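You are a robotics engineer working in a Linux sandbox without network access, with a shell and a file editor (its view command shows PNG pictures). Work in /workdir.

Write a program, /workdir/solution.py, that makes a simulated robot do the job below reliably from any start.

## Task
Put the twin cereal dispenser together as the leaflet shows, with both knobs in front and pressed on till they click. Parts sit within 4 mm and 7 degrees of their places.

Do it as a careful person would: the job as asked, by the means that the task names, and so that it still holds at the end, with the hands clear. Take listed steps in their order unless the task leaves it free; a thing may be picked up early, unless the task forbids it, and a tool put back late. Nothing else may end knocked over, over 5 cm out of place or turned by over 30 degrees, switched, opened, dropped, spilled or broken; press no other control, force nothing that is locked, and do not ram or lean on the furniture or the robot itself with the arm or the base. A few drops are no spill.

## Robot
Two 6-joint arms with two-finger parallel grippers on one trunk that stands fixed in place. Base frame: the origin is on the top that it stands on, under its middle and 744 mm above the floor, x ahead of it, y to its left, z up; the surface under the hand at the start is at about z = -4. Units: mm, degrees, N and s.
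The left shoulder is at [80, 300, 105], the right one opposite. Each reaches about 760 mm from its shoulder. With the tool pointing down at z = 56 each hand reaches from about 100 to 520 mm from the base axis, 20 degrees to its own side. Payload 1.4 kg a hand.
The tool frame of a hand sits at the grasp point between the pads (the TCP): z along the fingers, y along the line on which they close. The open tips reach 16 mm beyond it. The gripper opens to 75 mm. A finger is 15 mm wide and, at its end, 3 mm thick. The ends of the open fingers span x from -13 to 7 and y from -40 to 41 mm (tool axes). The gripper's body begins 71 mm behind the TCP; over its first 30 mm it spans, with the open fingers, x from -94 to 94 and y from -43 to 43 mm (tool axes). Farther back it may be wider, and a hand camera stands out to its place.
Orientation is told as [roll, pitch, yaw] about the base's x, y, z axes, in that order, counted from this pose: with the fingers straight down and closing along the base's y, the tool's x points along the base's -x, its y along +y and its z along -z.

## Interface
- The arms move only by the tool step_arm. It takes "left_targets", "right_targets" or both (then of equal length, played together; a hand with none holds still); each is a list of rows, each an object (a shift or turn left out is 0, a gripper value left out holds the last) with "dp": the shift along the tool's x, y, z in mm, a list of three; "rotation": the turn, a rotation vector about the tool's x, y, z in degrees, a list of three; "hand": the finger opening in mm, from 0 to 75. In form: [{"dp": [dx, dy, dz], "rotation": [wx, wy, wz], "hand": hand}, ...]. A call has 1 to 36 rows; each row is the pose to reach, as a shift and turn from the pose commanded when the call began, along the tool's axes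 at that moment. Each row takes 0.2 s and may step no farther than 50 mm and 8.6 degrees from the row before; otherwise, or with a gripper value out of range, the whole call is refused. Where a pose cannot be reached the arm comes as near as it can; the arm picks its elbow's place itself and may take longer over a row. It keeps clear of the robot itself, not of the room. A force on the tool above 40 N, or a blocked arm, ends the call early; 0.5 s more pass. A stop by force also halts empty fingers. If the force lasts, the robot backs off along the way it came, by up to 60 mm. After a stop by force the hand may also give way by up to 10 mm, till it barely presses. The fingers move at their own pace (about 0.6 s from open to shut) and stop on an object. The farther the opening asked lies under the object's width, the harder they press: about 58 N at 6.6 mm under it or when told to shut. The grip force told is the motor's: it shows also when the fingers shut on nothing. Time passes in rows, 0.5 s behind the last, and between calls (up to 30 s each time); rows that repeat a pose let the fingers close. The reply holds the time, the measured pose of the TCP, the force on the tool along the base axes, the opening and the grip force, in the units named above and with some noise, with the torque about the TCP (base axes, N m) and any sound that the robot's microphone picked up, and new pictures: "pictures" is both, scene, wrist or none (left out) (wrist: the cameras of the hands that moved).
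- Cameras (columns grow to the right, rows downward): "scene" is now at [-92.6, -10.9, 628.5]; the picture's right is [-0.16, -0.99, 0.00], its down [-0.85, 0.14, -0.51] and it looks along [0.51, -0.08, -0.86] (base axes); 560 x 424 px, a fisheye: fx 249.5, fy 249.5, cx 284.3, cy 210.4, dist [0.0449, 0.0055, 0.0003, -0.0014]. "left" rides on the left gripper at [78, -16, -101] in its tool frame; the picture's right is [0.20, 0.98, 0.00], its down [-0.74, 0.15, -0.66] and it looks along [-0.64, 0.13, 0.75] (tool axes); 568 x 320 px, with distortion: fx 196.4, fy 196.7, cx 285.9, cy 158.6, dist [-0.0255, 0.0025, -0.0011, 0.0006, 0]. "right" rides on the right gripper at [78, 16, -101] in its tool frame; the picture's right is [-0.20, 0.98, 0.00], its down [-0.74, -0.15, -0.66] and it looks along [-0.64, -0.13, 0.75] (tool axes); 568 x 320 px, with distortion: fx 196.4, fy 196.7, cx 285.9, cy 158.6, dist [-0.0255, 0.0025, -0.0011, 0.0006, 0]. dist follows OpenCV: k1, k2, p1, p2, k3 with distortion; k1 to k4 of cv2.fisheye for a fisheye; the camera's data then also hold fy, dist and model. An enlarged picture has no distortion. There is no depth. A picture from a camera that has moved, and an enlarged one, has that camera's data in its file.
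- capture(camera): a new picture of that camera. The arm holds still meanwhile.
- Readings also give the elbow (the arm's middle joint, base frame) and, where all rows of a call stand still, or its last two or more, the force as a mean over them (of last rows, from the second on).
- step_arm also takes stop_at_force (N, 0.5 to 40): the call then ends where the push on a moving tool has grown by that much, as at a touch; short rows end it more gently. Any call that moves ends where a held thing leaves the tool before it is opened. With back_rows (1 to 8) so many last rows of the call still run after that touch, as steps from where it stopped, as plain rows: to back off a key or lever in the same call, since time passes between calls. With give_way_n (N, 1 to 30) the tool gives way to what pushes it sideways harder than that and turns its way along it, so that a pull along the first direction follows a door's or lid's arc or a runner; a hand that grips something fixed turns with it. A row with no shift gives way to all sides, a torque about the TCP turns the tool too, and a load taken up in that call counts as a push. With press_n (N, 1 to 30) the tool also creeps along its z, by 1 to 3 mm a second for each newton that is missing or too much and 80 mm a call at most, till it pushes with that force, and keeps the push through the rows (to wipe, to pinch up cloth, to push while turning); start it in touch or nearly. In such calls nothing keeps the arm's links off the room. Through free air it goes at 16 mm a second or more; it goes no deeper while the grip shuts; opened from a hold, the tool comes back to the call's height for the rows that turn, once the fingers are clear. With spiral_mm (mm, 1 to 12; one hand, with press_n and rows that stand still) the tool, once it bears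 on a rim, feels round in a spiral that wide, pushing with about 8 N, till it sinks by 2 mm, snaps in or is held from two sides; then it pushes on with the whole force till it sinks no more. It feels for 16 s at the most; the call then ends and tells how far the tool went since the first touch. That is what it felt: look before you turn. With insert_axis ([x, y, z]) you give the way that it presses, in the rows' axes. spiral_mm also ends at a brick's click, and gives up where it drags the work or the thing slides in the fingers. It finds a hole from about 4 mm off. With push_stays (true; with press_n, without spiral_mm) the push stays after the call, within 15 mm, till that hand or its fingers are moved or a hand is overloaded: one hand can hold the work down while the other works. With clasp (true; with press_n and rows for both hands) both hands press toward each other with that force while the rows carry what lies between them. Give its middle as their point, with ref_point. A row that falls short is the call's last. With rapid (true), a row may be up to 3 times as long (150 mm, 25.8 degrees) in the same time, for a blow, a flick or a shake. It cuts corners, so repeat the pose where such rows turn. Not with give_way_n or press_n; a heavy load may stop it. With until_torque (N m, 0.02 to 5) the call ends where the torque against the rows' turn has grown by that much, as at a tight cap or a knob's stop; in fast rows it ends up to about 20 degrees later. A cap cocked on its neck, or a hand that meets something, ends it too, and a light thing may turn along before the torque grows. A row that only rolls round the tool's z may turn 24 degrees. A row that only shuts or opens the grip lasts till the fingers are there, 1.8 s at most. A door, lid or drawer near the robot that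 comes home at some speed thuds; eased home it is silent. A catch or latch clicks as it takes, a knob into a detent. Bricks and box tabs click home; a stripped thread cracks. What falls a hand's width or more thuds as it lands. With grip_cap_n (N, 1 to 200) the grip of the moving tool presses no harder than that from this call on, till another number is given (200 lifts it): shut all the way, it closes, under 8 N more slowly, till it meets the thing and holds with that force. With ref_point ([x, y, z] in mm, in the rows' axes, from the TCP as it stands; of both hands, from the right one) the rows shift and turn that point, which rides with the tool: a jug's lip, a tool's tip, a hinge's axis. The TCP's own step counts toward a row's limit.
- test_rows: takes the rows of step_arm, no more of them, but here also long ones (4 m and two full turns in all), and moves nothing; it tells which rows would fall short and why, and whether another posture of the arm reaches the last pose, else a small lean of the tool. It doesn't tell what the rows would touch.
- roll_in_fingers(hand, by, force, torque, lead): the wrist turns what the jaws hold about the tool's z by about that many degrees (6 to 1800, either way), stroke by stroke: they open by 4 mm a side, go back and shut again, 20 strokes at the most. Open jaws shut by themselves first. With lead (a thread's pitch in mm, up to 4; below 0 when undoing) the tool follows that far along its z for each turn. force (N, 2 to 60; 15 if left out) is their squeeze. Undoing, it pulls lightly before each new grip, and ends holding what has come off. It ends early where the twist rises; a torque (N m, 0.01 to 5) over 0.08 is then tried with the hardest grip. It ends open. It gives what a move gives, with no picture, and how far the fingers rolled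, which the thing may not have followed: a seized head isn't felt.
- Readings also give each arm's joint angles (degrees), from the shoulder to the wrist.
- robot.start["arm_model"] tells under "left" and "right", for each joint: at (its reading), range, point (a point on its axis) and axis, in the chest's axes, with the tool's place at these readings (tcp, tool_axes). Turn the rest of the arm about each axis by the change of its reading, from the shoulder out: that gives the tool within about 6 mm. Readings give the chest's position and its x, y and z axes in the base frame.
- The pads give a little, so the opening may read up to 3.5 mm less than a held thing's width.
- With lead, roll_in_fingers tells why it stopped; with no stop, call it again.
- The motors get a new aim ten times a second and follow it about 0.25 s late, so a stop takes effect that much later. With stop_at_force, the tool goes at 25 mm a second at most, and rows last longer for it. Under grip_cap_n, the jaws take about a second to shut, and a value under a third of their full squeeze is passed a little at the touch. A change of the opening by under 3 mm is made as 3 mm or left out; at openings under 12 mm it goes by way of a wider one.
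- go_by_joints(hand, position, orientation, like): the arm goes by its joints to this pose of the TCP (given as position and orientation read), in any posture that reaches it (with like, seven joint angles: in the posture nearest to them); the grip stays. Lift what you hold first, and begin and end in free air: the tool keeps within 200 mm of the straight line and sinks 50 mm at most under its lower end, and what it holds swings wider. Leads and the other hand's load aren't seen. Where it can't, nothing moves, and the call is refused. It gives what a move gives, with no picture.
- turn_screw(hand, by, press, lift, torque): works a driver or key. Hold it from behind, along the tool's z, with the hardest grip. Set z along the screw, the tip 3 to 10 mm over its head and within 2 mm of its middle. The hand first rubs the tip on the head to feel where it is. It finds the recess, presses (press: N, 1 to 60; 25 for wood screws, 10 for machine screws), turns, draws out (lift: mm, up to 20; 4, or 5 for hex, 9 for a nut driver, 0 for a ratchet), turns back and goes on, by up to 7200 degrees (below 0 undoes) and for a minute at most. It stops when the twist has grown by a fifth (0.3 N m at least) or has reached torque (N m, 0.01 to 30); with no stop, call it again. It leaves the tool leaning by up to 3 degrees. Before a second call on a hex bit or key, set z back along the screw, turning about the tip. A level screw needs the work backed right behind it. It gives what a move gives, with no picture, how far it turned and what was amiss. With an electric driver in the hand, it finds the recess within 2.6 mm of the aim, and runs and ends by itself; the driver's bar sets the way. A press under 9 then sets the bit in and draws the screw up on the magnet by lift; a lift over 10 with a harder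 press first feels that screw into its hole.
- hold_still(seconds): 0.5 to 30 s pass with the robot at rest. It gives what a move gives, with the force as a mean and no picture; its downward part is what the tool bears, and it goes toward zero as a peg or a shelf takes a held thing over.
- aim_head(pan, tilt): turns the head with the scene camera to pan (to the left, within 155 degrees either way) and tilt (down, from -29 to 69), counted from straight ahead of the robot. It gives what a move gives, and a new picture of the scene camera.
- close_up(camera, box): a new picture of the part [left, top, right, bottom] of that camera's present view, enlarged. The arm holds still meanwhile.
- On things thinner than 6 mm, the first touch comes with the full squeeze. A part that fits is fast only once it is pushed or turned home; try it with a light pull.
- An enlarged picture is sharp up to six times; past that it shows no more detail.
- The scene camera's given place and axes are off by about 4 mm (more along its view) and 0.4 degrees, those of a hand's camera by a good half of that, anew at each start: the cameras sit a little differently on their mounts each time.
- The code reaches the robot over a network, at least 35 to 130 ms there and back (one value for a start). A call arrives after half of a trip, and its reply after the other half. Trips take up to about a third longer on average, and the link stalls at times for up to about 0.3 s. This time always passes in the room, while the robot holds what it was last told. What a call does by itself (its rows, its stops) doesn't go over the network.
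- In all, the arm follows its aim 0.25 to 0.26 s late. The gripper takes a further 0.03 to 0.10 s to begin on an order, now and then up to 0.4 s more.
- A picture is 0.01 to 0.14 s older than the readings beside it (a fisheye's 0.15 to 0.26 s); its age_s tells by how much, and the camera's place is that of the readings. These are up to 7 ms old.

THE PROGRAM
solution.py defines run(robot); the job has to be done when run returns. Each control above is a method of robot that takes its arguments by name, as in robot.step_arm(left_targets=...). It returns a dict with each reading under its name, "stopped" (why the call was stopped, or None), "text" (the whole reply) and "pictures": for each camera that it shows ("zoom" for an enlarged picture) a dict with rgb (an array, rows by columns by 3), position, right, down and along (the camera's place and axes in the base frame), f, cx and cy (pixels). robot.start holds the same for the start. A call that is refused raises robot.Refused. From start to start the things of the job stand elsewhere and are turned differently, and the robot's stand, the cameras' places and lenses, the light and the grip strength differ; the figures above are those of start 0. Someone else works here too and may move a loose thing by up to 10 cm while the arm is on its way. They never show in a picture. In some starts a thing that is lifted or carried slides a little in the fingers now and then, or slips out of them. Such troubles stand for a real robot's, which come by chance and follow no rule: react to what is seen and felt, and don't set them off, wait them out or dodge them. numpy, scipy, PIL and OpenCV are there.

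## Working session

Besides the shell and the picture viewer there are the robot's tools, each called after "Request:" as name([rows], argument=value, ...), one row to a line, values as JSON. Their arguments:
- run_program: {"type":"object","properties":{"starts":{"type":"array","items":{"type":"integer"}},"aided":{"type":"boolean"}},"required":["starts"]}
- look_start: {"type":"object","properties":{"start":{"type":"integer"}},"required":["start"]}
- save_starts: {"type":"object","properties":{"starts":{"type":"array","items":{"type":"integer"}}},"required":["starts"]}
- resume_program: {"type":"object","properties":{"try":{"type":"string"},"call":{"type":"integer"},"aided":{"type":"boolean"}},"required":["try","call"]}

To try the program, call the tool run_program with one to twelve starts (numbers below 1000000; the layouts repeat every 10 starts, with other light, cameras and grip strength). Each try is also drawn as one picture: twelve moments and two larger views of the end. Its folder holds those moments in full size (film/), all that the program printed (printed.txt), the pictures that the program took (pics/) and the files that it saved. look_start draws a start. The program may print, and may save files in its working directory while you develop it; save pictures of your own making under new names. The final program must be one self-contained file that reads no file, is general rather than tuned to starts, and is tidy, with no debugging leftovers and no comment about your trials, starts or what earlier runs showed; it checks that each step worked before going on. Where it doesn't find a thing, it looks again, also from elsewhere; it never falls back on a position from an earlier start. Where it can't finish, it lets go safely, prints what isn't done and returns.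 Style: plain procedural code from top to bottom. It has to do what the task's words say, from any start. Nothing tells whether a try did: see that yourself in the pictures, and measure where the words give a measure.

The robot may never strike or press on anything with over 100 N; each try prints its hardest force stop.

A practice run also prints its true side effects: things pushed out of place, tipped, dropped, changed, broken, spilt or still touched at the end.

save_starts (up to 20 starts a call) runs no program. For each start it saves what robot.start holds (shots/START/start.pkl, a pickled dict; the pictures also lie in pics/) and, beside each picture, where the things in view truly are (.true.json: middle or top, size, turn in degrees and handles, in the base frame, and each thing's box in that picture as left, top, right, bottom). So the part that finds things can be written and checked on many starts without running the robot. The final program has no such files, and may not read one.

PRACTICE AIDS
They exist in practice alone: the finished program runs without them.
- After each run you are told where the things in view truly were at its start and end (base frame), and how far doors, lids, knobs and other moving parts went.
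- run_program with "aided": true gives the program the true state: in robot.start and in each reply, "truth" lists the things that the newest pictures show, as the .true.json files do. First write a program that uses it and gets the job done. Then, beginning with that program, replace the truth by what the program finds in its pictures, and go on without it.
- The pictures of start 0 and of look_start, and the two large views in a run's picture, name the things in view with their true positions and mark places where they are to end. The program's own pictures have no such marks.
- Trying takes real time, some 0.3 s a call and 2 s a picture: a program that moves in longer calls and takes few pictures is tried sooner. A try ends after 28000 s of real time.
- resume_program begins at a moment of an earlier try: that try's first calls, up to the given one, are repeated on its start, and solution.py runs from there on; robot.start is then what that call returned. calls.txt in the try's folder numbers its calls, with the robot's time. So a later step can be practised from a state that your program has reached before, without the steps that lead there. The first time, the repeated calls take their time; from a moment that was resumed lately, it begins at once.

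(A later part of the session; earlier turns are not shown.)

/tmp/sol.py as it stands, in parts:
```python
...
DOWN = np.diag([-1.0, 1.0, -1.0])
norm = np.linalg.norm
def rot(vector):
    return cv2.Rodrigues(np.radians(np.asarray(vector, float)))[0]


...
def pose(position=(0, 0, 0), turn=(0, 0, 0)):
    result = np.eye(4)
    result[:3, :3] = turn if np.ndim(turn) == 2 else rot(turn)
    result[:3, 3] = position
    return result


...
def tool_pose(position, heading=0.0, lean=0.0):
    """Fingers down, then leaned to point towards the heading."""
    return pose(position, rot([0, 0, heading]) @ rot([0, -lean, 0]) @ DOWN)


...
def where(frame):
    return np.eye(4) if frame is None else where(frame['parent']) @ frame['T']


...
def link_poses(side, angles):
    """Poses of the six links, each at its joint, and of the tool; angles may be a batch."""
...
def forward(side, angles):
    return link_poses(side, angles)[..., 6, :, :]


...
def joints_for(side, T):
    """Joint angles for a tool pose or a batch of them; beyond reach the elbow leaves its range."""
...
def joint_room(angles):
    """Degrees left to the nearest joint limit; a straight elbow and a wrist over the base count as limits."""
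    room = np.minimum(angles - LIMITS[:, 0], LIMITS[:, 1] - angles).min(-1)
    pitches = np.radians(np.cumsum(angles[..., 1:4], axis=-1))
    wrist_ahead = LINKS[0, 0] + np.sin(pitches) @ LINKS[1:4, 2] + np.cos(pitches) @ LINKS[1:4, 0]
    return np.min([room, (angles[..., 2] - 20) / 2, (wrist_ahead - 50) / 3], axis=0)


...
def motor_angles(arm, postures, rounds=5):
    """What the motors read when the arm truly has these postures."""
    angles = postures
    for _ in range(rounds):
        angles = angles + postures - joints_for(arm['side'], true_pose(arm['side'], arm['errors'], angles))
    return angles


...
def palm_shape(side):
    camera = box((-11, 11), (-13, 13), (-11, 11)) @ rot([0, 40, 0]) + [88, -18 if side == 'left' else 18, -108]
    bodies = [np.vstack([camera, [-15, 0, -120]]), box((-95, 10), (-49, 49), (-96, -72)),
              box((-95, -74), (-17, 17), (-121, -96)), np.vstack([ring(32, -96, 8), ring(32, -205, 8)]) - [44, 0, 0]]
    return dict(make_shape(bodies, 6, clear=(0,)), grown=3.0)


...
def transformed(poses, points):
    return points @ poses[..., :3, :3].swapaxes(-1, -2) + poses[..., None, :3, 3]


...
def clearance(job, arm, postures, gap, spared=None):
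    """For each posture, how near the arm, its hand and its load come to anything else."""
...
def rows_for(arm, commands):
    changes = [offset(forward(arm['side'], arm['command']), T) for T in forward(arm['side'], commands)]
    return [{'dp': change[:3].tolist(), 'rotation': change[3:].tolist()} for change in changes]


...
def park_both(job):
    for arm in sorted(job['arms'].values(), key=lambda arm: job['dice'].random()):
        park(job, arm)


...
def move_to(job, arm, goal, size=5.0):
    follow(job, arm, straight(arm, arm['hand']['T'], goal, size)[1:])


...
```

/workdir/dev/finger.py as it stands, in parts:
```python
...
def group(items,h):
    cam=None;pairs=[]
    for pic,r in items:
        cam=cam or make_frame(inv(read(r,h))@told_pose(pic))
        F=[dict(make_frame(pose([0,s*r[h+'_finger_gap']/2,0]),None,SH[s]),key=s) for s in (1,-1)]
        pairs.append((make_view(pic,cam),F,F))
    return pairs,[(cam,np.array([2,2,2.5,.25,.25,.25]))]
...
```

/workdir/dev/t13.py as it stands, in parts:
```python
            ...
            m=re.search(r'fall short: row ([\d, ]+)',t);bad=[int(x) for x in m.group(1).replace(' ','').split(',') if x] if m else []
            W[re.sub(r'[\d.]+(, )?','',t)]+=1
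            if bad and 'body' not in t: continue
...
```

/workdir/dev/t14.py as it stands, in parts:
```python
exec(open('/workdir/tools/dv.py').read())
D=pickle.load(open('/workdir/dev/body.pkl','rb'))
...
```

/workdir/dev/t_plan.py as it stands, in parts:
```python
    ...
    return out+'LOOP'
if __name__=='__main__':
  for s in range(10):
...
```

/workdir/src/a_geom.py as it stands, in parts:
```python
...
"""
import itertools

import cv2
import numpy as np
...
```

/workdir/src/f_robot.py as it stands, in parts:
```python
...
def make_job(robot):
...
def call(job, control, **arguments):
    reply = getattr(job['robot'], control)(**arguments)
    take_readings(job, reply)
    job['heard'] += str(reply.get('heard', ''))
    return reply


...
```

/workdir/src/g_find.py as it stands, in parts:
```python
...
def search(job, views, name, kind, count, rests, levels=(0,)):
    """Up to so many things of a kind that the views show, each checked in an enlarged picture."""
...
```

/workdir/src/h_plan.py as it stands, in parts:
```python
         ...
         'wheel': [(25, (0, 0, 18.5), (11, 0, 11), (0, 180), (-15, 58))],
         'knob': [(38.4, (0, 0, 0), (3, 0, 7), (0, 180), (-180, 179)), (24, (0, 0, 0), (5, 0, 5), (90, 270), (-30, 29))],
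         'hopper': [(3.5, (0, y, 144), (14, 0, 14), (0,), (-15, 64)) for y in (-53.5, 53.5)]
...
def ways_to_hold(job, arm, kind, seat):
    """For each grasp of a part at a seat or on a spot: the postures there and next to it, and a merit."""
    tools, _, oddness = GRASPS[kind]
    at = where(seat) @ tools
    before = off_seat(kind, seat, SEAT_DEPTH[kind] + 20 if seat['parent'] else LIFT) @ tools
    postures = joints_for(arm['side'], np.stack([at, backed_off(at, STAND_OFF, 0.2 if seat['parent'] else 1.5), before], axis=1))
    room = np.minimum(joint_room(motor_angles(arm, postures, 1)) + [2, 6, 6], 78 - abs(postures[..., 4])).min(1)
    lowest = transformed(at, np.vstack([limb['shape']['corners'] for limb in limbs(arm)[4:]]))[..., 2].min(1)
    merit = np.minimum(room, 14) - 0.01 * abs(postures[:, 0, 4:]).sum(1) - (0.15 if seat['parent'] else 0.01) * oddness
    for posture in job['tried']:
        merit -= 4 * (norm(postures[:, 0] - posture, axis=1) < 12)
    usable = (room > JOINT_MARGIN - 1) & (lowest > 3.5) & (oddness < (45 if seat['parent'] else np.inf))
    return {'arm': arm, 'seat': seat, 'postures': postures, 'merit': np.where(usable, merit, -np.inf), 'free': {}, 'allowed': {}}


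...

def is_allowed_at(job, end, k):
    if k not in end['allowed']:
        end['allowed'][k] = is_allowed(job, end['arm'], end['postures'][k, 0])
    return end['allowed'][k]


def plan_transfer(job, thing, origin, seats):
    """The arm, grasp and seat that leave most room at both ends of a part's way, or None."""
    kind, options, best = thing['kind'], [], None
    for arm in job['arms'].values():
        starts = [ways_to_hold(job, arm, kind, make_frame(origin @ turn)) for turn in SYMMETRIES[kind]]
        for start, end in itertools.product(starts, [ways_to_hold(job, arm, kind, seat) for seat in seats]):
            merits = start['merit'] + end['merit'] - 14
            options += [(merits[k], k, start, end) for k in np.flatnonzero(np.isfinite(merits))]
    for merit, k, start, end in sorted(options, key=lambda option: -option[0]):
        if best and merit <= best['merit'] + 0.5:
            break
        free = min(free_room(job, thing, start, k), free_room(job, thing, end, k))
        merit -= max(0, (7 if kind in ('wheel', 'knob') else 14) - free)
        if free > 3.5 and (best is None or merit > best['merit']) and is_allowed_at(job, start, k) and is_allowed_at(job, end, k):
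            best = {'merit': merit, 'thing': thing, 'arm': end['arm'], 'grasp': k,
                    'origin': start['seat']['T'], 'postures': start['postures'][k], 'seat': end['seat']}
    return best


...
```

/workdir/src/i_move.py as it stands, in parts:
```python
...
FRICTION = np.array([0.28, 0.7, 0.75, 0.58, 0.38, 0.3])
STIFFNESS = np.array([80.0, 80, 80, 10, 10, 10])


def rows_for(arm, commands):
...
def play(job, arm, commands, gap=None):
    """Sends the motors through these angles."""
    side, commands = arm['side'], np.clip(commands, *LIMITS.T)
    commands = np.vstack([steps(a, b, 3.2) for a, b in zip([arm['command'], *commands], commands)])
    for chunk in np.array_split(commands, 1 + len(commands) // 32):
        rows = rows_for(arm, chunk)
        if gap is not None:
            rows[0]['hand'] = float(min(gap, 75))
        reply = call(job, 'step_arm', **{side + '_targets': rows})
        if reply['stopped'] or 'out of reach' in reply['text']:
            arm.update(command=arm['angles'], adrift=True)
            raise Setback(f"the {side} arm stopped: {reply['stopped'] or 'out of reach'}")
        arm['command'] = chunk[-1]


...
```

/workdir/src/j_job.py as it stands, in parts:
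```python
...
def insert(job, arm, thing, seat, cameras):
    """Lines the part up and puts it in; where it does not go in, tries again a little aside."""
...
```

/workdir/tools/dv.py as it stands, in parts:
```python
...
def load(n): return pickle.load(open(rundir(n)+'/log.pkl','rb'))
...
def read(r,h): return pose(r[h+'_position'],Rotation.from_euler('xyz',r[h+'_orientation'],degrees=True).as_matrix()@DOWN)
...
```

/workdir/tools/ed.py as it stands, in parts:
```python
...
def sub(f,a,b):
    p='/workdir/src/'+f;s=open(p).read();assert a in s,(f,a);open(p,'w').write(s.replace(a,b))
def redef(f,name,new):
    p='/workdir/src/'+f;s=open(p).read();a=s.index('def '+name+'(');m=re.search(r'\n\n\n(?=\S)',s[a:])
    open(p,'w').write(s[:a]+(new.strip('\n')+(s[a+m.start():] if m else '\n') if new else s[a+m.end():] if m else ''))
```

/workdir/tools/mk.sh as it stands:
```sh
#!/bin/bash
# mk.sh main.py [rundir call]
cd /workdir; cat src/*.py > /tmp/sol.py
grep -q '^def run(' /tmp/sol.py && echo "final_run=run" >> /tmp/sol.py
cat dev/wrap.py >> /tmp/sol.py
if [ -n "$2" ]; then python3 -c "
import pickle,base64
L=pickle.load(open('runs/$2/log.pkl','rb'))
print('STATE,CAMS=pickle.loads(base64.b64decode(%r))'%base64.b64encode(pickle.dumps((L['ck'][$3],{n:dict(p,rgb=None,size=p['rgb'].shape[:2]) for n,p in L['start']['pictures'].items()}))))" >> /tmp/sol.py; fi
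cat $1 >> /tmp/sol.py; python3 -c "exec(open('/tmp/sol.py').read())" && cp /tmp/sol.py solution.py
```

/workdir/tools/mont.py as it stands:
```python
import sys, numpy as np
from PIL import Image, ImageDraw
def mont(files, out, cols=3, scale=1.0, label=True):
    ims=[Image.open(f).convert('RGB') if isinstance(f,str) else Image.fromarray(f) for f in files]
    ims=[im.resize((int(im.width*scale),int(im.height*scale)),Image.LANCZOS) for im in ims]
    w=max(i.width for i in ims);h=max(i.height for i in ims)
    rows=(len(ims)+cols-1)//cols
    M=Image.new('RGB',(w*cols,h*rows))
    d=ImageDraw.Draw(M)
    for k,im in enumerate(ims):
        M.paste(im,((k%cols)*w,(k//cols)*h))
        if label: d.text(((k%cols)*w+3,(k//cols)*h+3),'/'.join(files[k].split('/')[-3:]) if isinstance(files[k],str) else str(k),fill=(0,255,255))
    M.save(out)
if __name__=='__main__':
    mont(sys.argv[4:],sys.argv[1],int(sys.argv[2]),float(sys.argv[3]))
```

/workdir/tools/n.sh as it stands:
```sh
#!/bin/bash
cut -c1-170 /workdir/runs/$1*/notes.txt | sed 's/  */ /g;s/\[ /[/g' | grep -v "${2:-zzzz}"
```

```bash
cd /workdir && cat > dev/m5.py <<'E'
def dev_run(robot):
    job=make_job(robot)
    for arm in job['arms'].values():
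        move_to(job, arm, tool_pose(arm['hand']['T'][:3, 3] + [0, 0, 200], 0, 30), 15)
    park_both(job)
    import re
    res={}
    cands=[('right',-4,l,t,g) for l in(-5,0,5,10) for t in (0,-12) for g in (55,)]+[('right',-4,0,0,20),('right',-4,0,0,75),('right',11,0,0,55),('right',-19,0,0,55),('right',-19,-10,0,55)]
    cands+=[('left',h,l,0,41) for h in(-94,-109) for l in(25,40,55)]
    cands+=[('left',h,l,t,55) for h,l,t in((-4,-20,-12),(-19,-25,-12),(176,30,12),(191,30,12))]
    for side,h,l,t,g in cands:
        arm=job['arms'][side];out=[]
        for z in(0,15,30,45,60,75):
            Ts=[pose([114+dx,-204+dy,z],rot([0,0,h])@rot([t,0,0])@rot([0,-l,0])@DOWN) for dx in(20,10,0,-10,-20) for dy in(20,10,0,-10,-20)]
            q=joints_for(side,np.array(Ts))
            rows=rows_for(arm,np.vstack([np.linspace(arm['command'],q[0],9)[1:],q]));rows[0]['hand']=g
            tx=call(job,'test_rows',**{side+'_targets':rows})['text']
            m=re.search(r'fall short: row ([\d, ]+)',tx);bad=[int(x) for x in m.group(1).replace(' ','').split(',') if x] if m else []
            out.append(np.isin(np.arange(9,34),bad).reshape(5,5))
        res[side,h,l,t,g]=np.array(out)
    pickle.dump(res,open('res.pkl','wb'))
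E
tools/mk.sh dev/m5.py
```

```text
(no output)
```

Request:
run_program(starts=[102], aided=true)

```text
start 102: the program ran to its end; ended at 32 s after 144 calls; force stops 0; side effects: none; picture: runs/018_start102/film.png
truly, at the start (base frame, mm): dispenser stand middle [383.0, 61.0, 48.0], turned -96.0 degrees; dispenser chute middle [233.0, 219.0, 22.0], turned -79.0 degrees; paddle wheel middle [359.0, 329.0, 12.0], turned -69.0 degrees; cereal hopper middle [528.0, 256.0, 66.0], turned -116.0 degrees; hopper lid middle [548.0, 442.0, 8.0], turned -130.0 degrees; dispenser chute middle [189.0, -77.0, 22.0], turned -110.0 degrees; paddle wheel middle [154.0, -149.0, 12.0], turned -103.0 degrees; cereal hopper middle [363.0, -174.0, 66.0], turned -116.0 degrees; hopper lid middle [314.0, -322.0, 8.0], turned -101.0 degrees; dispenser knob middle [350.0, 422.0, 8.0], turned -102.0 degrees; dispenser knob middle [114.0, -204.0, 8.0], turned -94.0 degrees; oatmeal box middle [637.0, -375.0, 76.0], turned -105.0 degrees; oatmeal box middle [598.0, -520.0, 76.0], turned -105.0 degrees; cereal dispenser leaflet middle [741.0, 307.0, 124.0], turned -102.0 degrees
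truly, at the end (base frame, mm): dispenser stand middle [383.0, 61.0, 48.0], turned -96.0 degrees; dispenser chute middle [233.0, 219.0, 22.0], turned -79.0 degrees; paddle wheel middle [359.0, 329.0, 12.0], turned -69.0 degrees; cereal hopper middle [528.0, 256.0, 66.0], turned -116.0 degrees; hopper lid middle [548.0, 442.0, 8.0], turned -130.0 degrees; dispenser chute middle [189.0, -77.0, 22.0], turned -110.0 degrees; paddle wheel middle [154.0, -149.0, 12.0], turned -103.0 degrees; cereal hopper middle [363.0, -174.0, 66.0], turned -116.0 degrees; hopper lid middle [314.0, -322.0, 8.0], turned -101.0 degrees; dispenser knob middle [350.0, 422.0, 8.0], turned -102.0 degrees; dispenser knob middle [114.0, -204.0, 8.0], turned -94.0 degrees
```

```bash
cd /workdir && python3 - <<'E'
import pickle,numpy as np
r=pickle.load(open('runs/018_start102/res.pkl','rb'))
print('z=0..75; per dx(20..-20): count of bad dy')
for k,v in r.items(): print(str(k).ljust(30),' '.join(''.join(str(c) for c in z.sum(1)) for z in v),'|',' '.join(''.join(str(c) for c in z.sum(0)) for z in v))
E
```

```text
z=0..75; per dx(20..-20): count of bad dy
('right', -4, -5, 0, 55)       00155 01355 02455 02555 02555 02345 | 22223 22334 23344 33344 33344 12344
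('right', -4, -5, -12, 55)     00155 00455 01555 01555 01455 01233 | 22223 23333 33334 33334 32334 00234
('right', -4, 0, 0, 55)        00555 02555 13555 13555 13455 02345 | 33333 33344 33445 33445 23445 12344
('right', -4, 0, -12, 55)      00555 01555 01555 01555 01555 01233 | 33333 33334 33334 33334 33334 00234
('right', -4, 5, 0, 55)        02555 23555 24555 24555 23555 13455 | 33344 33455 34455 34455 33455 23445
('right', -4, 5, -12, 55)      01555 02555 02555 02555 02455 01233 | 33334 33344 33344 33344 23344 00234
('right', -4, 10, 0, 55)       03555 24555 34555 34555 24555 23455 | 43344 34455 34555 34555 34455 23455
('right', -4, 10, -12, 55)     02555 12555 12555 12555 02355 01234 | 33344 33345 33345 33345 22344 01234
('right', -4, 0, 0, 20)        00555 02555 13555 13555 13455 02345 | 33333 33344 33445 33445 23445 12344
('right', -4, 0, 0, 75)        00555 02555 13555 13555 13455 02345 | 33333 33344 33445 33445 23445 12344
('right', 11, 0, 0, 55)        00045 00145 00245 00245 00245 00134 | 22212 12223 12233 12233 12233 01223
('right', -19, 0, 0, 55)       15555 35555 35555 35555 34555 23445 | 44445 44555 44555 44555 34555 13455
('right', -19, -10, 0, 55)     01555 13555 25555 25555 25555 23455 | 33334 33445 44455 44455 44455 23455
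('left', -94, 25, 0, 41)       55555 55555 55555 45555 45555 23444 | 55555 55555 55555 45555 45555 03455
('left', -94, 40, 0, 41)       55555 55555 45555 45555 45555 13553 | 55555 55555 45555 45555 45555 32345
('left', -94, 55, 0, 41)       44555 45555 45555 45555 45555 00000 | 35555 45555 45555 45555 45555 00000
('left', -109, 25, 0, 41)      55555 55555 45555 34555 34444 12233 | 55555 55555 45555 34555 04555 00245
('left', -109, 40, 0, 41)      44455 34455 34455 34455 34455 12333 | 25555 24555 24555 24555 24555 00345
('left', -109, 55, 0, 41)      23333 33444 34444 34555 34455 00000 | 00455 03555 04555 34555 24555 00000
('left', -4, -20, -12, 55)     00035 00055 00355 00555 00555 00013 | 22211 22222 33322 33333 33333 00112
('left', -19, -25, -12, 55)    01555 34555 55555 55555 55555 55555 | 33334 54544 55555 55555 55555 55555
('left', 176, 30, 12, 55)      25555 25555 25555 12555 11555 22223 | 44455 44455 44455 33345 33335 00155
('left', 191, 30, 12, 55)      34555 33555 23555 11355 01255 01123 | 34555 33555 33455 22335 22234 00124
```

```bash
cd /workdir && cat > dev/m5.py <<'E'
def dev_run(robot):
    job=make_job(robot)
    for arm in job['arms'].values():
        move_to(job, arm, tool_pose(arm['hand']['T'][:3, 3] + [0, 0, 200], 0, 30), 15)
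    park_both(job)
    import re
    res=[];rg=np.random.default_rng(0)
    for it in range(500):
        side=('left','right')[it%2];arm=job['arms'][side];sg=1 if side=='left' else -1
        def ok(q):
            T=forward(side,q);return joint_room(q)>3 and T[2,3]>0 and T[0,3]>60
        while 1:
            T=pose(rg.uniform((80,-300,5),(280,480,160))*[1,sg,1],rot([0,0,rg.uniform(-180,180)])@rot([rg.normal(0,15),0,0])@rot([0,-rg.uniform(-40,75),0])@DOWN)
            q=joints_for(side,T)
            if ok(q) and link_poses(side,q)[4,0,3]<230: break
        Q=[q];v=np.zeros(6)
        while len(Q)<28:
            v=0.7*v+rg.normal(0,[1.2,1.2,1.2,2,2,4])
            if ok(Q[-1]+v): Q.append(Q[-1]+v)
            else: v*=-0.5
        rows=rows_for(arm,np.vstack([np.linspace(arm['command'],Q[0],9)[1:],Q]))
        try: tx=call(job,'test_rows',**{side+'_targets':rows})['text']
        except robot.Refused: continue
        res.append((side,np.array(Q),tx))
    pickle.dump(res,open('res.pkl','wb'))
E
tools/mk.sh dev/m5.py
```

```text
(no output)
```

Request:
run_program(starts=[102], aided=true)

```text
start 102: the program ran to its end; ended at 67 s after 506 calls; force stops 0; side effects: none; picture: runs/019_start102/film.png
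truly, at the start (base frame, mm): dispenser stand middle [383.0, 61.0, 48.0], turned -96.0 degrees; dispenser chute middle [233.0, 219.0, 22.0], turned -79.0 degrees; paddle wheel middle [359.0, 329.0, 12.0], turned -69.0 degrees; cereal hopper middle [528.0, 256.0, 66.0], turned -116.0 degrees; hopper lid middle [548.0, 442.0, 8.0], turned -130.0 degrees; dispenser chute middle [189.0, -77.0, 22.0], turned -110.0 degrees; paddle wheel middle [154.0, -149.0, 12.0], turned -103.0 degrees; cereal hopper middle [363.0, -174.0, 66.0], turned -116.0 degrees; hopper lid middle [314.0, -322.0, 8.0], turned -101.0 degrees; dispenser knob middle [350.0, 422.0, 8.0], turned -102.0 degrees; dispenser knob middle [114.0, -204.0, 8.0], turned -94.0 degrees; oatmeal box middle [637.0, -375.0, 76.0], turned -105.0 degrees; oatmeal box middle [598.0, -520.0, 76.0], turned -105.0 degrees; cereal dispenser leaflet middle [741.0, 307.0, 124.0], turned -102.0 degrees
truly, at the end (base frame, mm): dispenser stand middle [383.0, 61.0, 48.0], turned -96.0 degrees; dispenser chute middle [233.0, 219.0, 22.0], turned -79.0 degrees; paddle wheel middle [359.0, 329.0, 12.0], turned -69.0 degrees; cereal hopper middle [528.0, 256.0, 66.0], turned -116.0 degrees; hopper lid middle [548.0, 442.0, 8.0], turned -130.0 degrees; dispenser chute middle [189.0, -77.0, 22.0], turned -110.0 degrees; paddle wheel middle [154.0, -149.0, 12.0], turned -103.0 degrees; cereal hopper middle [363.0, -174.0, 66.0], turned -116.0 degrees; hopper lid middle [314.0, -322.0, 8.0], turned -101.0 degrees; dispenser knob middle [350.0, 422.0, 8.0], turned -102.0 degrees; dispenser knob middle [114.0, -204.0, 8.0], turned -94.0 degrees
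```

```bash
cd /workdir && cat > dev/t15.py <<'E'
exec(open('/workdir/tools/dv.py').read())
import collections
M=np.array([-1,1,1,1,-1,-1])
def bads(tx):
    m=re.search(r'fall short: row ([\d, ]+)',tx);return [int(x) for x in m.group(1).replace(' ','').split(',') if x] if m else []
Q=[];B=[];W=collections.Counter()
for side,q,tx in pickle.load(open('/workdir/runs/019_start102/res.pkl','rb')):
    W[re.sub(r'[\d.]+(, )?','',tx).split(';')[0][-40:]]+=1
    Q.append(q*(M if side=='right' else 1));B.append(np.isin(np.arange(9,37),bads(tx)))
for (side,h,l,t,g),v in pickle.load(open('/workdir/runs/018_start102/res.pkl','rb')).items():
    Ts=[pose([114+dx,-204+dy,z],rot([0,0,h])@rot([t,0,0])@rot([0,-l,0])@DOWN) for z in(0,15,30,45,60,75) for dx in(20,10,0,-10,-20) for dy in(20,10,0,-10,-20)]
    q=joints_for(side,np.array(Ts));ok=joint_room(q)>0;Q.append(q[ok]*(M if side=='right' else 1));B.append(v.ravel()[ok])
Q=np.vstack(Q);B=np.concatenate(B);Lk=link_poses('left',Q)
def segd(a,b,c,d):
    a,b,c,d=np.broadcast_arrays(a,b,c,d);u,v,w=b-a,d-c,a-c
    A,Bb,C,D,E=[(x*y).sum(-1) for x,y in((u,u),(u,v),(v,v),(u,w),(v,w))];A=A+1e-9;C=C+1e-9
    s=np.clip((Bb*E-C*D)/(A*C-Bb*Bb+1e-9),0,1);t=np.clip((Bb*s+E)/C,0,1);s=np.clip((Bb*t-D)/A,0,1)
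    return norm(w+s[:,None]*u-t[:,None]*v,axis=1)
P=lambda k,p=(0,0,0):Lk[:,k,:3,:3]@np.array(p,float)+Lk[:,k,:3,3]
if __name__=='__main__':
    print(W,len(B),B.sum())
    mov={'fore1':(P(2),P(3)),'fore2':(P(2),P(4)),'w1':(P(3),P(3)),'w2':(P(4),P(4)),'w1tcp':(P(3),P(6)),'w2tcp':(P(4),P(6)),'tcp':(P(6),P(6)),'upper':(P(1),P(2))}
    for z in(0,-40,-70,-100): mov['ax%d'%z]=(P(4),P(6,(-44,0,z)));mov['c%d'%z]=(P(6,(0,0,-166)),P(6,(0,0,z)));mov['p%d'%z]=(P(6,(0,0,z)),)*2
    mov['cam']=(P(6,(78,-16,-101)),)*2;mov['bar']=(P(6,(94,0,-86)),P(6,(-94,0,-86)))
    fix={'sh':((80,300,105),)*2,'osh':((80,-300,105),)*2,'link':((80,300,105),(0,0,105)),'olink':((80,-300,105),(0,0,105)),'cross':((80,300,105),(80,-300,105)),'cross0':((0,300,105),(0,-300,105)),
     'trunk':((0,0,0),(0,0,700)),'trunkb':((-90,0,0),(-90,0,700)),'chest':((0,0,0),(0,0,105)),'base':((60,300,0),(60,300,105)),'obase':((60,-300,0),(60,-300,105)),'up':(P(1),P(2))}
    F={a+'|'+f:segd(*m,*map(np.array,s)) for a,m in mov.items() for f,s in fix.items()}
    left=np.ones(len(B),bool)
    for it in range(8):
        sc=[]
        for k,f in F.items():
            o=np.argsort(f[left]);c=np.cumsum(np.where(B[left][o],1,-4));sc.append((c.max(),k,round(f[left][o][c.argmax()])))
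        sc.sort(reverse=True);_,k,t=sc[0];m=left&(F[k]<t);print((m&B).sum(),(m&~B).sum(),[(int(a),b,c) for a,b,c in sc[:4]]);left&=~m
    print((left&B).sum())
E
python3 dev/t15.py
```

```text
Counter({"ow : the arm would meet the robot's body": 247, 'every row is in reach': 212, ' (row : the arm would meet the other arm': 26, ' joint  at its end ( is at the shoulder)': 12}) 17163 6329
2127 159 [(1511, 'ax-40|up', 115), (1468, 'ax-40|base', 130), (1467, 'ax-70|up', 116), (1462, 'ax0|up', 115)]
910 41 [(750, 'ax-100|obase', 146), (738, 'ax-70|obase', 128), (724, 'ax-40|obase', 115), (700, 'ax-100|olink', 87)]
329 16 [(272, 'cam|up', 63), (231, 'c-70|chest', 84), (231, 'c-100|chest', 85), (223, 'cam|base', 75)]
317 22 [(231, 'c-70|chest', 84), (231, 'c-100|chest', 85), (216, 'p-100|chest', 99), (215, 'c-40|chest', 83)]
144 16 [(80, 'ax-100|cross0', 51), (79, 'ax-70|cross0', 49), (76, 'p-70|link', 54), (73, 'w1tcp|cross0', 61)]
71 6 [(50, 'c-40|osh', 106), (48, 'p-40|osh', 106), (44, 'c-40|obase', 113), (42, 'p-40|obase', 113)]
194 41 [(32, 'p-70|link', 54), (23, 'bar|chest', 29), (22, 'w1|osh', 193), (22, 'w1|obase', 205)]
22 1 [(22, 'w1|osh', 193), (22, 'w1|obase', 205), (22, 'fore1|osh', 193), (22, 'fore1|obase', 205)]
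2215
```

```bash
cd /workdir && cat > dev/m5.py <<'E'
def dev_run(robot):
    job=make_job(robot)
    for arm in job['arms'].values():
        move_to(job, arm, tool_pose(arm['hand']['T'][:3, 3] + [0, 0, 200], 0, 30), 15)
    park_both(job)
    import re
    res={}
    cands=[('right',h,l,t) for h in(11,26) for l in(-8,0,8) for t in (0,-15)]
    cands+=[('left',h,l,t) for h in(-4,11,26) for l in(-15,-30,-45) for t in(0,-15)]
    cands+=[('left',h,l,t) for h in(176,191) for l in(30,45,60) for t in(0,15)]
    cands+=[('left',h,l,t) for h in(-94,-109) for l in(20,40) for t in(-15,15)]
    for side,h,l,t in cands:
        arm=job['arms'][side];out=[]
        for z in(15,35,55):
            Ts=[pose([114+dx,-204+dy,z],rot([0,0,h])@rot([t,0,0])@rot([0,-l,0])@DOWN) for dx in(20,10,0,-10,-20) for dy in(20,10,0,-10,-20)]
            q=joints_for(side,np.array(Ts))
            if z==15: info=(joint_room(q[12]),clearance(job,arm,q[12],55)[0])
            rows=rows_for(arm,np.vstack([np.linspace(arm['command'],q[0],9)[1:],q]))
            tx=call(job,'test_rows',**{side+'_targets':rows})['text']
            m=re.search(r'fall short: row ([\d, ]+)',tx);bad=[int(x) for x in m.group(1).replace(' ','').split(',') if x] if m else []
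            out.append(np.isin(np.arange(9,34),bad).reshape(5,5))
        res[side,h,l,t]=np.array(out),info
    pickle.dump(res,open('res.pkl','wb'))
E
tools/mk.sh dev/m5.py
```

```text
(no output)
```

Request:
run_program(starts=[102], aided=true)

```text
start 102: the program ran to its end; ended at 33 s after 156 calls; force stops 0; side effects: none; picture: runs/020_start102/film.png
truly, at the start (base frame, mm): dispenser stand middle [383.0, 61.0, 48.0], turned -96.0 degrees; dispenser chute middle [233.0, 219.0, 22.0], turned -79.0 degrees; paddle wheel middle [359.0, 329.0, 12.0], turned -69.0 degrees; cereal hopper middle [528.0, 256.0, 66.0], turned -116.0 degrees; hopper lid middle [548.0, 442.0, 8.0], turned -130.0 degrees; dispenser chute middle [189.0, -77.0, 22.0], turned -110.0 degrees; paddle wheel middle [154.0, -149.0, 12.0], turned -103.0 degrees; cereal hopper middle [363.0, -174.0, 66.0], turned -116.0 degrees; hopper lid middle [314.0, -322.0, 8.0], turned -101.0 degrees; dispenser knob middle [350.0, 422.0, 8.0], turned -102.0 degrees; dispenser knob middle [114.0, -204.0, 8.0], turned -94.0 degrees; oatmeal box middle [637.0, -375.0, 76.0], turned -105.0 degrees; oatmeal box middle [598.0, -520.0, 76.0], turned -105.0 degrees; cereal dispenser leaflet middle [741.0, 307.0, 124.0], turned -102.0 degrees
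truly, at the end (base frame, mm): dispenser stand middle [383.0, 61.0, 48.0], turned -96.0 degrees; dispenser chute middle [233.0, 219.0, 22.0], turned -79.0 degrees; paddle wheel middle [359.0, 329.0, 12.0], turned -69.0 degrees; cereal hopper middle [528.0, 256.0, 66.0], turned -116.0 degrees; hopper lid middle [548.0, 442.0, 8.0], turned -130.0 degrees; dispenser chute middle [189.0, -77.0, 22.0], turned -110.0 degrees; paddle wheel middle [154.0, -149.0, 12.0], turned -103.0 degrees; cereal hopper middle [363.0, -174.0, 66.0], turned -116.0 degrees; hopper lid middle [314.0, -322.0, 8.0], turned -101.0 degrees; dispenser knob middle [350.0, 422.0, 8.0], turned -102.0 degrees; dispenser knob middle [114.0, -204.0, 8.0], turned -94.0 degrees
```

```bash
cd /workdir && python3 - <<'E'
import pickle,numpy as np
r=pickle.load(open('runs/020_start102/res.pkl','rb'))
for k,(v,i) in r.items(): print(str(k).ljust(25),np.round(i),' '.join(''.join(str(c) for c in z.sum(1)) for z in v),'|',' '.join(''.join(str(c) for c in z.sum(0)) for z in v))
E
```

```text
('right', 11, -8, 0)      [28. -0.] 00015 00055 00055 | 11112 22222 22222
('right', 11, -8, -15)    [26. -7.] 00045 00035 00035 | 12222 21212 21212
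('right', 11, 0, 0)       [25.  0.] 00145 00245 00245 | 12223 12233 12233
('right', 11, 0, -15)     [27. -6.] 00055 00055 00055 | 22222 22222 22222
('right', 11, 8, 0)       [23. -3.] 01355 02355 01355 | 22334 22344 22334
('right', 11, 8, -15)     [28. -7.] 00255 00255 00125 | 22233 22233 11123
('right', 26, -8, 0)      [30. -0.] 11101 00015 00014 | 00004 11112 11102
('right', 26, -8, -15)    [27. -7.] 00004 00004 00013 | 10111 11101 10102
('right', 26, 0, 0)       [26.  0.] 22115 10015 00015 | 11135 11113 11112
('right', 26, 0, -15)     [29. -6.] 00005 00005 00014 | 11111 11111 11102
('right', 26, 8, 0)       [23. -2.] 22225 21125 00025 | 11155 11135 11122
('right', 26, 8, -15)     [28. -7.] 00015 00015 00013 | 11112 11112 01012
('left', -4, -15, 0)      [-8. -5.] 43355 55555 55555 | 45443 55555 55555
('left', -4, -15, -15)    [19. -7.] 00055 00455 00555 | 22222 33323 33333
('left', -4, -30, 0)      [-12.  -7.] 55555 55555 55555 | 55555 55555 55555
('left', -4, -30, -15)    [10. -7.] 00045 00555 01555 | 22221 33333 33334
('left', -4, -45, 0)      [-18. -15.] 55555 55555 55555 | 55555 55555 55555
('left', -4, -45, -15)    [ -8. -25.] 42355 55555 55555 | 44443 55555 55555
('left', 11, -15, 0)      [ 7. -1.] 00015 00035 43355 | 11112 22211 23555
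('left', 11, -15, -15)    [26. -7.] 00005 00035 00045 | 11111 22211 22212
('left', 11, -30, 0)      [ 5. -1.] 00005 20035 44355 | 11111 22321 24555
('left', 11, -30, -15)    [24. -7.] 00004 00045 00045 | 11110 22221 22221
('left', 11, -45, 0)      [-4. -9.] 20000 54355 55455 | 01100 34555 45555
('left', 11, -45, -15)    [ 20. -23.] 00004 00455 00055 | 11110 23333 22222
('left', 26, -15, 0)      [17. -1.] 12222 00114 00015 | 00045 01113 11112
('left', 26, -15, -15)    [17. -7.] 00000 00004 00014 | 00000 11101 11102
('left', 26, -30, 0)      [21. -1.] 00000 00015 00115 | 00000 11112 11113
('left', 26, -30, -15)    [21. -7.] 00000 00004 00115 | 00000 11110 11113
('left', 26, -45, 0)      [24. -9.] 00000 00015 00115 | 00000 11112 11113
('left', 26, -45, -15)    [ 24. -23.] 00000 00004 00115 | 00000 11110 11113
('left', 176, 30, 0)      [-13.  -4.] 55555 55555 55555 | 55555 55555 55555
('left', 176, 30, 15)     [ 9. -7.] 25555 14555 01555 | 44455 34445 33334
('left', 176, 45, 0)      [-20.  -6.] 55555 55555 55555 | 55555 55555 55555
('left', 176, 45, 15)     [-2. -6.] 55555 55555 55555 | 55555 55555 55555
('left', 176, 60, 0)      [-32. -29.] 55555 55555 55555 | 55555 55555 55555
('left', 176, 60, 15)     [-25. -30.] 55555 55555 55555 | 55555 55555 55555
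('left', 191, 30, 0)      [ 5. -5.] 55555 45555 44455 | 55555 45555 25555
('left', 191, 30, 15)     [27. -7.] 23555 12555 01255 | 33455 33345 22234
('left', 191, 45, 0)      [0. 0.] 33455 43355 55455 | 23555 23555 45555
('left', 191, 45, 15)     [21. -6.] 00155 00455 00155 | 22223 23333 22223
('left', 191, 60, 0)      [-15. -21.] 55455 55555 55555 | 45555 55555 55555
('left', 191, 60, 15)     [  9. -27.] 00045 00345 00055 | 22221 33321 22222
('left', -94, 20, -15)    [17. -7.] 55555 45555 45555 | 55555 45555 45555
('left', -94, 20, 15)     [ 24. -19.] 55555 55555 55555 | 55555 55555 55555
('left', -94, 40, -15)    [36. -6.] 45555 45555 45555 | 45555 45555 45555
('left', -94, 40, 15)     [40. -8.] 55555 55555 45555 | 55555 55555 45555
('left', -109, 20, -15)   [10. -7.] 45555 44555 23444 | 45555 35555 03455
('left', -109, 20, 15)    [ 27. -13.] 55555 55555 45555 | 55555 55555 45555
('left', -109, 40, -15)   [32. -6.] 34455 34455 34444 | 24555 24555 04555
('left', -109, 40, 15)    [41. -6.] 44444 34444 34455 | 05555 04555 24555
```

```bash
cd /workdir && cat > /tmp/a.py <<'E'
__name__='x'
exec(open('/workdir/dev/t15.py').read())
D=pickle.load(open('/workdir/dev/body.pkl','rb'))
Q2=np.vstack([D['left'][::3,:6],D['right'][:,:6]*M]);B2=np.r_[D['left'][::3,6],D['right'][:,6]]>0
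C=palm_shape('left')['corners']
for q,b in((Q,B),(Q2,B2)):
    Lk=link_poses('left',q);H=transformed(Lk[:,6],C)
    f=H[...,0].min(1)
    own=norm(H[...,:2]-[60,300],axis=-1).min(1);oth=norm(H[...,:2]-[60,-300],axis=-1).min(1)
    print([(X,int((b&(f>X)).sum()),int((f>X).sum())) for X in(130,150,170,190,210)])
    print([(X,R,int((b&m).sum()),int(m.sum())) for X in(80,110) for R in(100,120,140) for m in[(f>X)&(np.minimum(own,oth)>R)]])
    i=np.flatnonzero(b&(f>170));print(np.c_[q[i],Lk[i,6,:3,3]][::len(i)//6+1].round())
E
python3 /tmp/a.py
```

```text
[(130, 66, 2604), (150, 34, 1707), (170, 11, 1076), (190, 3, 646), (210, 0, 376)]
[(80, 100, 169, 4274), (80, 120, 86, 3606), (80, 140, 53, 3040), (110, 100, 74, 3055), (110, 120, 46, 2585), (110, 140, 27, 2197)]
[[  12.00  -30.00  117.00   68.00   35.00  -57.00  272.00  219.00  223.00]
 [  -0.00  -30.00  112.00   67.00   35.00  -88.00  278.00  168.00  267.00]
 [ -70.00   42.00   54.00   56.00    8.00  111.00  273.00 -235.00  121.00]
 [   7.00  -20.00  127.00   34.00  -26.00   32.00  333.00  427.00  153.00]
 [   7.00  -23.00  125.00   26.00  -31.00   33.00  353.00  441.00  198.00]
 [ -58.00   12.00  118.00   44.00  -22.00  100.00  321.00   76.00   40.00]]
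[(130, 34, 29482), (150, 0, 18318), (170, 0, 9891), (190, 0, 4718), (210, 0, 1661)]
[(80, 100, 265, 38915), (80, 120, 114, 31223), (80, 140, 93, 24263), (110, 100, 59, 30124), (110, 120, 59, 23990), (110, 140, 53, 18442)]
[]
```

```bash
cd /workdir && cat > /tmp/e.py <<'E'
import sys;sys.path.insert(0,'tools')
from ed import *
redef('src/i_move.py','is_allowed','''def short_rows(reply):
    """Numbers of the rows that, as a reply tells, fall short."""
    listed = re.search(r'row ([\\d, ]+) \\(row', reply['text'])
    return [int(number) for number in listed[1].split(',')] if listed else []


def refusals(job, arm, postures):
    """How many poses at and next to these the robot would not take, as it keeps well clear of its body."""
    tools = forward(arm['side'], motor_angles(arm, postures) + arm['sag'])
    if transformed(tools, arm['hand']['shape']['corners'])[..., 0].min() > 165:
        return 0
    goals = joints_for(arm['side'], np.array([pose(shift) @ T for T in tools for shift in LEEWAY]))
    commands = np.vstack([np.linspace(arm['command'], goals[0], 9)[1:], goals])
    try:
        reply = call(job, 'test_rows', **{arm['side'] + '_targets': rows_for(arm, commands)})
    except job['robot'].Refused:
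        return len(goals)
    return sum(row > 8 for row in short_rows(reply))
''')
sub('src/i_move.py',"STIFFNESS = np.array([80.0, 80, 80, 10, 10, 10])\n","STIFFNESS = np.array([80.0, 80, 80, 10, 10, 10])\nLEEWAY = ((0, 0, 0), (-3, 3, 0), (-3, -3, 0), (-9, 0, 0), (0, 9, 0), (0, -9, 0), (0, 0, 9), (0, 0, -9))\n")
sub('src/i_move.py',"""if reply['stopped'] or 'out of reach' in reply['text']:""","""if reply['stopped'] or len(rows) in short_rows(reply):""")
sub('src/a_geom.py',"import itertools\n","import itertools\nimport re\n")
redef('src/h_plan.py','is_allowed_at','''def refusals_at(job, end, k):
    if k not in end['refusals']:
        end['refusals'][k] = refusals(job, end['arm'], end['postures'][k])
    return end['refusals'][k]
''')
sub('src/h_plan.py',"'allowed': {}}","'refusals': {}}")
sub('src/h_plan.py',"""        if free > 3.5 and (best is None or merit > best['merit']) and is_allowed_at(job, start, k) and is_allowed_at(job, end, k):
            best =""","""        if free < 3.5 or (best and merit <= best['merit']) or any(refusals_at(job, one, k) > 9 for one in (start, end)):
            continue
        merit -= 1.5 * (refusals_at(job, start, k) + refusals_at(job, end, k))
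        if best is None or merit > best['merit']:
            best =""")
sub('src/h_plan.py',"and is_allowed_at(job, end, k):\n            onward","and not refusals_at(job, end, k):\n            onward")
sub('src/h_plan.py',"(24, (0, 0, 0), (5, 0, 5), (90, 270), (-30, 29))],","(24, (0, 0, 0), (5, 0, 5), (90, 270), (-30, 29)),\n                  (44.0, (1, 0, 0), (3, 0, 7), (150, 210, 330, 390), (-40, 41))],")
E
python3 /tmp/e.py; cat tools/ed.py | head -20; tools/n.sh 017_start110 'glide\|camfit\|measure\|line_up\|gap\|CHECK\|watching\|short\|down\|press' | grep -v 'best_fit [^k]' | head -90
```

```text
import re
def sub(f,a,b):
    p='/workdir/src/'+f;s=open(p).read();assert a in s,(f,a);open(p,'w').write(s.replace(a,b))
def redef(f,name,new):
    p='/workdir/src/'+f;s=open(p).read();a=s.index('def '+name+'(');m=re.search(r'\n\n\n(?=\S)',s[a:])
    open(p,'w').write(s[:a]+(new.strip('\n')+(s[a+m.start():] if m else '\n') if new else s[a+m.end():] if m else ''))
4 6s table -11.20 -86 -468 784
39 25s best_fit knob 0.52 [307. 497. 17.] -24 [0. 0. 1.]
40 25s best_fit knob 0.37 [234. -220. 17.] -40 [0. 0. 1.]
41 25s best_fit knob 0.28 [46. 609. 17.] 168 [0. 0. 1.]
42 25s best_fit knob 0.32 [43. 591. 17.] 168 [0. 0. 1.]
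43 25s best_fit knob 0.41 [437. -81. 17.] -102 [0. 0. 1.]
44 25s best_fit knob 0.37 [424. -78. 17.] -101 [0. 0. 1.]
45 25s best_fit knob 0.15 [445. -60. 17.] 80 [0. 0. 1.]
46 25s best_fit knob 0.10 [483. -66. 17.] -100 [0. 0. 1.]
46 25s WRONG knob [233.0, -220.0, 11.0] [65.45 236.79 0. 0. 0. -61.56]
60 99s SETBACK the stand is not where it was
89 110s best_fit knob 0.54 [307. 497. 17.] -24 [0. 0. 1.]
90 110s best_fit knob 0.39 [234. -220. 17.] -40 [0. 0. 1.]
91 110s best_fit knob 0.42 [46. 609. 17.] 169 [0. 0. 1.]
92 110s best_fit knob 0.23 [579. 216. 17.] -102 [0. 0. 1.]
93 110s best_fit knob 0.35 [415. -75. 17.] -100 [0. 0. 1.]
94 110s best_fit knob 0.17 [600. 211. 17.] -8 [0. 0. 1.]
95 110s best_fit knob 0.17 [404. 660. 17.] 86 [0. 0. 1.]
96 110s best_fit knob 0.27 [251. -68. 17.] 88 [0. 0. 1.]
96 110s WRONG stand [381.0, 75.0, 51.0] [-93. -13.44 0. 0. 0. 6.34]
96 110s WRONG knob [233.0, -220.0, 11.0] [-404.32 591.59 0. 0. 0. 16.23]
98 110s SETBACK the stand is not where it was
121 144s best_fit knob 0.51 [307. 497. 17.] -24 [0. 0. 1.]
122 144s best_fit knob 0.37 [234. -220. 17.] -40 [0. 0. 1.]
123 144s best_fit knob 0.24 [582. 212. 17.] 89 [0. 0. 1.]
124 144s best_fit knob 0.51 [307. 497. 17.] -24 [0. 0. 1.]
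125 144s best_fit knob 0.19 [605. 228. 17.] -82 [0. 0. 1.]
126 144s best_fit knob 0.22 [83. 202. 17.] 90 [0. 0. 1.]
127 144s best_fit knob 0.20 [84. 196. 17.] 90 [0. 0. 1.]
128 144s best_fit knob 0.19 [602. 200. 17.] -84 [0. 0. 1.]
128 144s WRONG stand [381.0, 75.0, 51.0] [-90.72 -11.2 0. 0. 0. 6.04]
154 238s best_fit knob 0.53 [308. 496. 17.] -24 [0. 0. 1.]
155 238s best_fit knob 0.38 [236. -220. 17.] -40 [0. 0. 1.]
157 238s plan chute left 7.74 25.00 [243. 309.] [285. 143. 95.]
193 296s seated chute [-0.38 0.38 0.33 0.2 0.41 0.18] 0.62 0.56
204 312s best_fit knob 0.53 [308. 496. 17.] -24 [0. 0. 1.]
205 312s best_fit knob 0.38 [236. -220. 17.] -40 [0. 0. 1.]
258 312s plan chute left 1.70 10.00 [142. 17.] [215. 497. 0.]
288 380s best_fit knob 0.52 [308. 496. 17.] -24 [0. 0. 1.]
289 380s best_fit knob 0.38 [236. -220. 17.] -40 [0. 0. 1.]
292 380s plan chute left 8.16 25.00 [214. 499.] [278. 14. 95.]
330 449s seated chute [-0.14 0.4 0.14 0.18 0.4 0.05] 0.61 0.55
341 469s best_fit knob 0.52 [308. 496. 17.] -24 [0. 0. 1.]
342 469s best_fit knob 0.38 [236. -220. 17.] -40 [0. 0. 1.]
345 469s plan wheel left 7.47 25.00 [233. -109.] [278. 14. 140.]
381 528s seated wheel [1.12 0.57 0.56 -1.12 0.01 0. ] 0.61 0.55
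391 548s best_fit knob 0.53 [308. 496. 17.] -24 [0. 0. 1.]
392 548s best_fit knob 0.38 [236. -220. 17.] -40 [0. 0. 1.]
394 548s plan wheel left 8.33 25.00 [270. 407.] [284. 143. 140.]
436 616s seated wheel [0.06 -0.09 0.24 9.46 -0.14 0.1 ] 0.73 0.67
444 632s best_fit knob 0.53 [308. 496. 17.] -24 [0. 0. 1.]
445 632s best_fit knob 0.38 [236. -220. 17.] -40 [0. 0. 1.]
452 632s plan knob left 4.92 27.50 [236. -220.] [233. 17. 141.]
477 682s best_fit knob 0.52 [308. 496. 17.] -24 [0. 0. 1.]
481 682s best_fit knob 0.18 [84. 202. 17.] 90 [0. 0. 1.]
481 682s best_fit knob 0.06 [45. 605. 17.] 180 [0. 0. 1.]
481 682s best_fit knob 0.11 [480. 239. 17.] -91 [0. 0. 1.]
481 682s best_fit knob 0.11 [116. 270. 17.] 167 [0. 0. 1.]
481 682s best_fit knob 0.13 [84. 255. 17.] 89 [0. 0. 1.]
481 682s best_fit knob 0.18 [272. 193. 29.] -93 [0. 0. 1.]
481 682s best_fit knob 0.24 [221. 193. 29.] 179 [0. 0. 1.]
481 682s best_fit knob 0.17 [211. 160. 130.] 178 [0. 0. 1.]
481 682s best_fit knob 0.18 [255. 180. 130.] 180 [0. 0. 1.]
481 682s best_fit knob 0.04 [51. 610. 12.] 45 [-1. -0. 0.]
481 682s best_fit knob 0.04 [48. 591. 12.] -1 [-1. 0. 0.]
481 682s best_fit knob 0.06 [340. 466. 12.] 27 [-1. 0. 0.]
481 682s best_fit knob 0.07 [266. 297. 12.] 3 [-1. -0. 0.]
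481 682s best_fit knob 0.05 [123. 272. 12.] 30 [-1. -0. 0.]
481 682s best_fit knob 0.11 [276. 191. 24.] 29 [-1. -0. 0.]
481 682s best_fit knob 0.13 [218. 194. 24.] 28 [-1. -0. 0.]
481 682s best_fit knob 0.13 [213. 161. 125.] 29 [-1. 0. 0.]
481 682s best_fit knob 0.09 [213. 192. 125.] 31 [-1. -0. 0.]
481 682s best_fit knob 0.03 [49. 601. 12.] -1 [1. -0. 0.]
481 682s best_fit knob 0.03 [47. 584. 12.] 45 [1. 0. 0.]
481 682s best_fit knob 0.05 [123. 271. 12.] 30 [1. 0. 0.]
481 682s best_fit knob 0.09 [275. 303. 12.] 2 [1. -0. 0.]
481 682s best_fit knob 0.17 [307. 479. 12.] 11 [1. 0. 0.]
481 682s best_fit knob 0.07 [276. 192. 24.] 0 [1. -0. 0.]
481 682s best_fit knob 0.06 [274. 180. 24.] 30 [1. -0. 0.]
481 682s best_fit knob 0.10 [212. 160. 125.] 29 [1. -0. 0.]
481 682s best_fit knob 0.07 [216. 193. 125.] 31 [1. -0. 0.]
482 682s best_fit knob 0.25 [260. -33. 130.] 88 [0. 0. 1.]
483 682s best_fit knob 0.34 [270. -153. 17.] -37 [0. 0. 1.]
484 682s best_fit knob 0.31 [261. -26. 130.] -95 [0. 0. 1.]
485 682s best_fit knob 0.21 [325. -37. 29.] -166 [0. -0. 1.]
486 682s best_fit knob 0.23 [310. -25. 130.] -94 [0. 0. 1.]
487 682s best_fit knob 0.23 [583. 212. 17.] 89 [0. 0. 1.]
488 682s best_fit knob 0.19 [361. -38. 29.] -166 [0. -0. 1.]
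489 682s best_fit knob 0.19 [606. 228. 17.] -82 [0. 0. 1.]
492 682s plan knob left 4.44 27.50 [308. 496.] [233. 17. 141.]Traceback (most recent call last):
  File "/tmp/e.py", line 3, in <module>
    redef('src/i_move.py','is_allowed','''def short_rows(reply):
    ~~~~~^^^^^^^^^^^^^^^^^^^^^^^^^^^^^^^^^^^^^^^^^^^^^^^^^^^^^^^
        """Numbers of the rows that, as a reply tells, fall short."""
        ^^^^^^^^^^^^^^^^^^^^^^^^^^^^^^^^^^^^^^^^^^^^^^^^^^^^^^^^^^^^^
    ...<15 lines>...
        return sum(row > 8 for row in short_rows(reply))
        ^^^^^^^^^^^^^^^^^^^^^^^^^^^^^^^^^^^^^^^^^^^^^^^^
    ''')
    ^^^^
  File "/workdir/tools/ed.py", line 5, in redef
    p='/workdir/src/'+f;s=open(p).read();a=s.index('def '+name+'(');m=re.search(r'\n\n\n(?=\S)',s[a:])
                          ~~~~^^^
FileNotFoundError: [Errno 2] No such file or directory: '/workdir/src/src/i_move.py'
```

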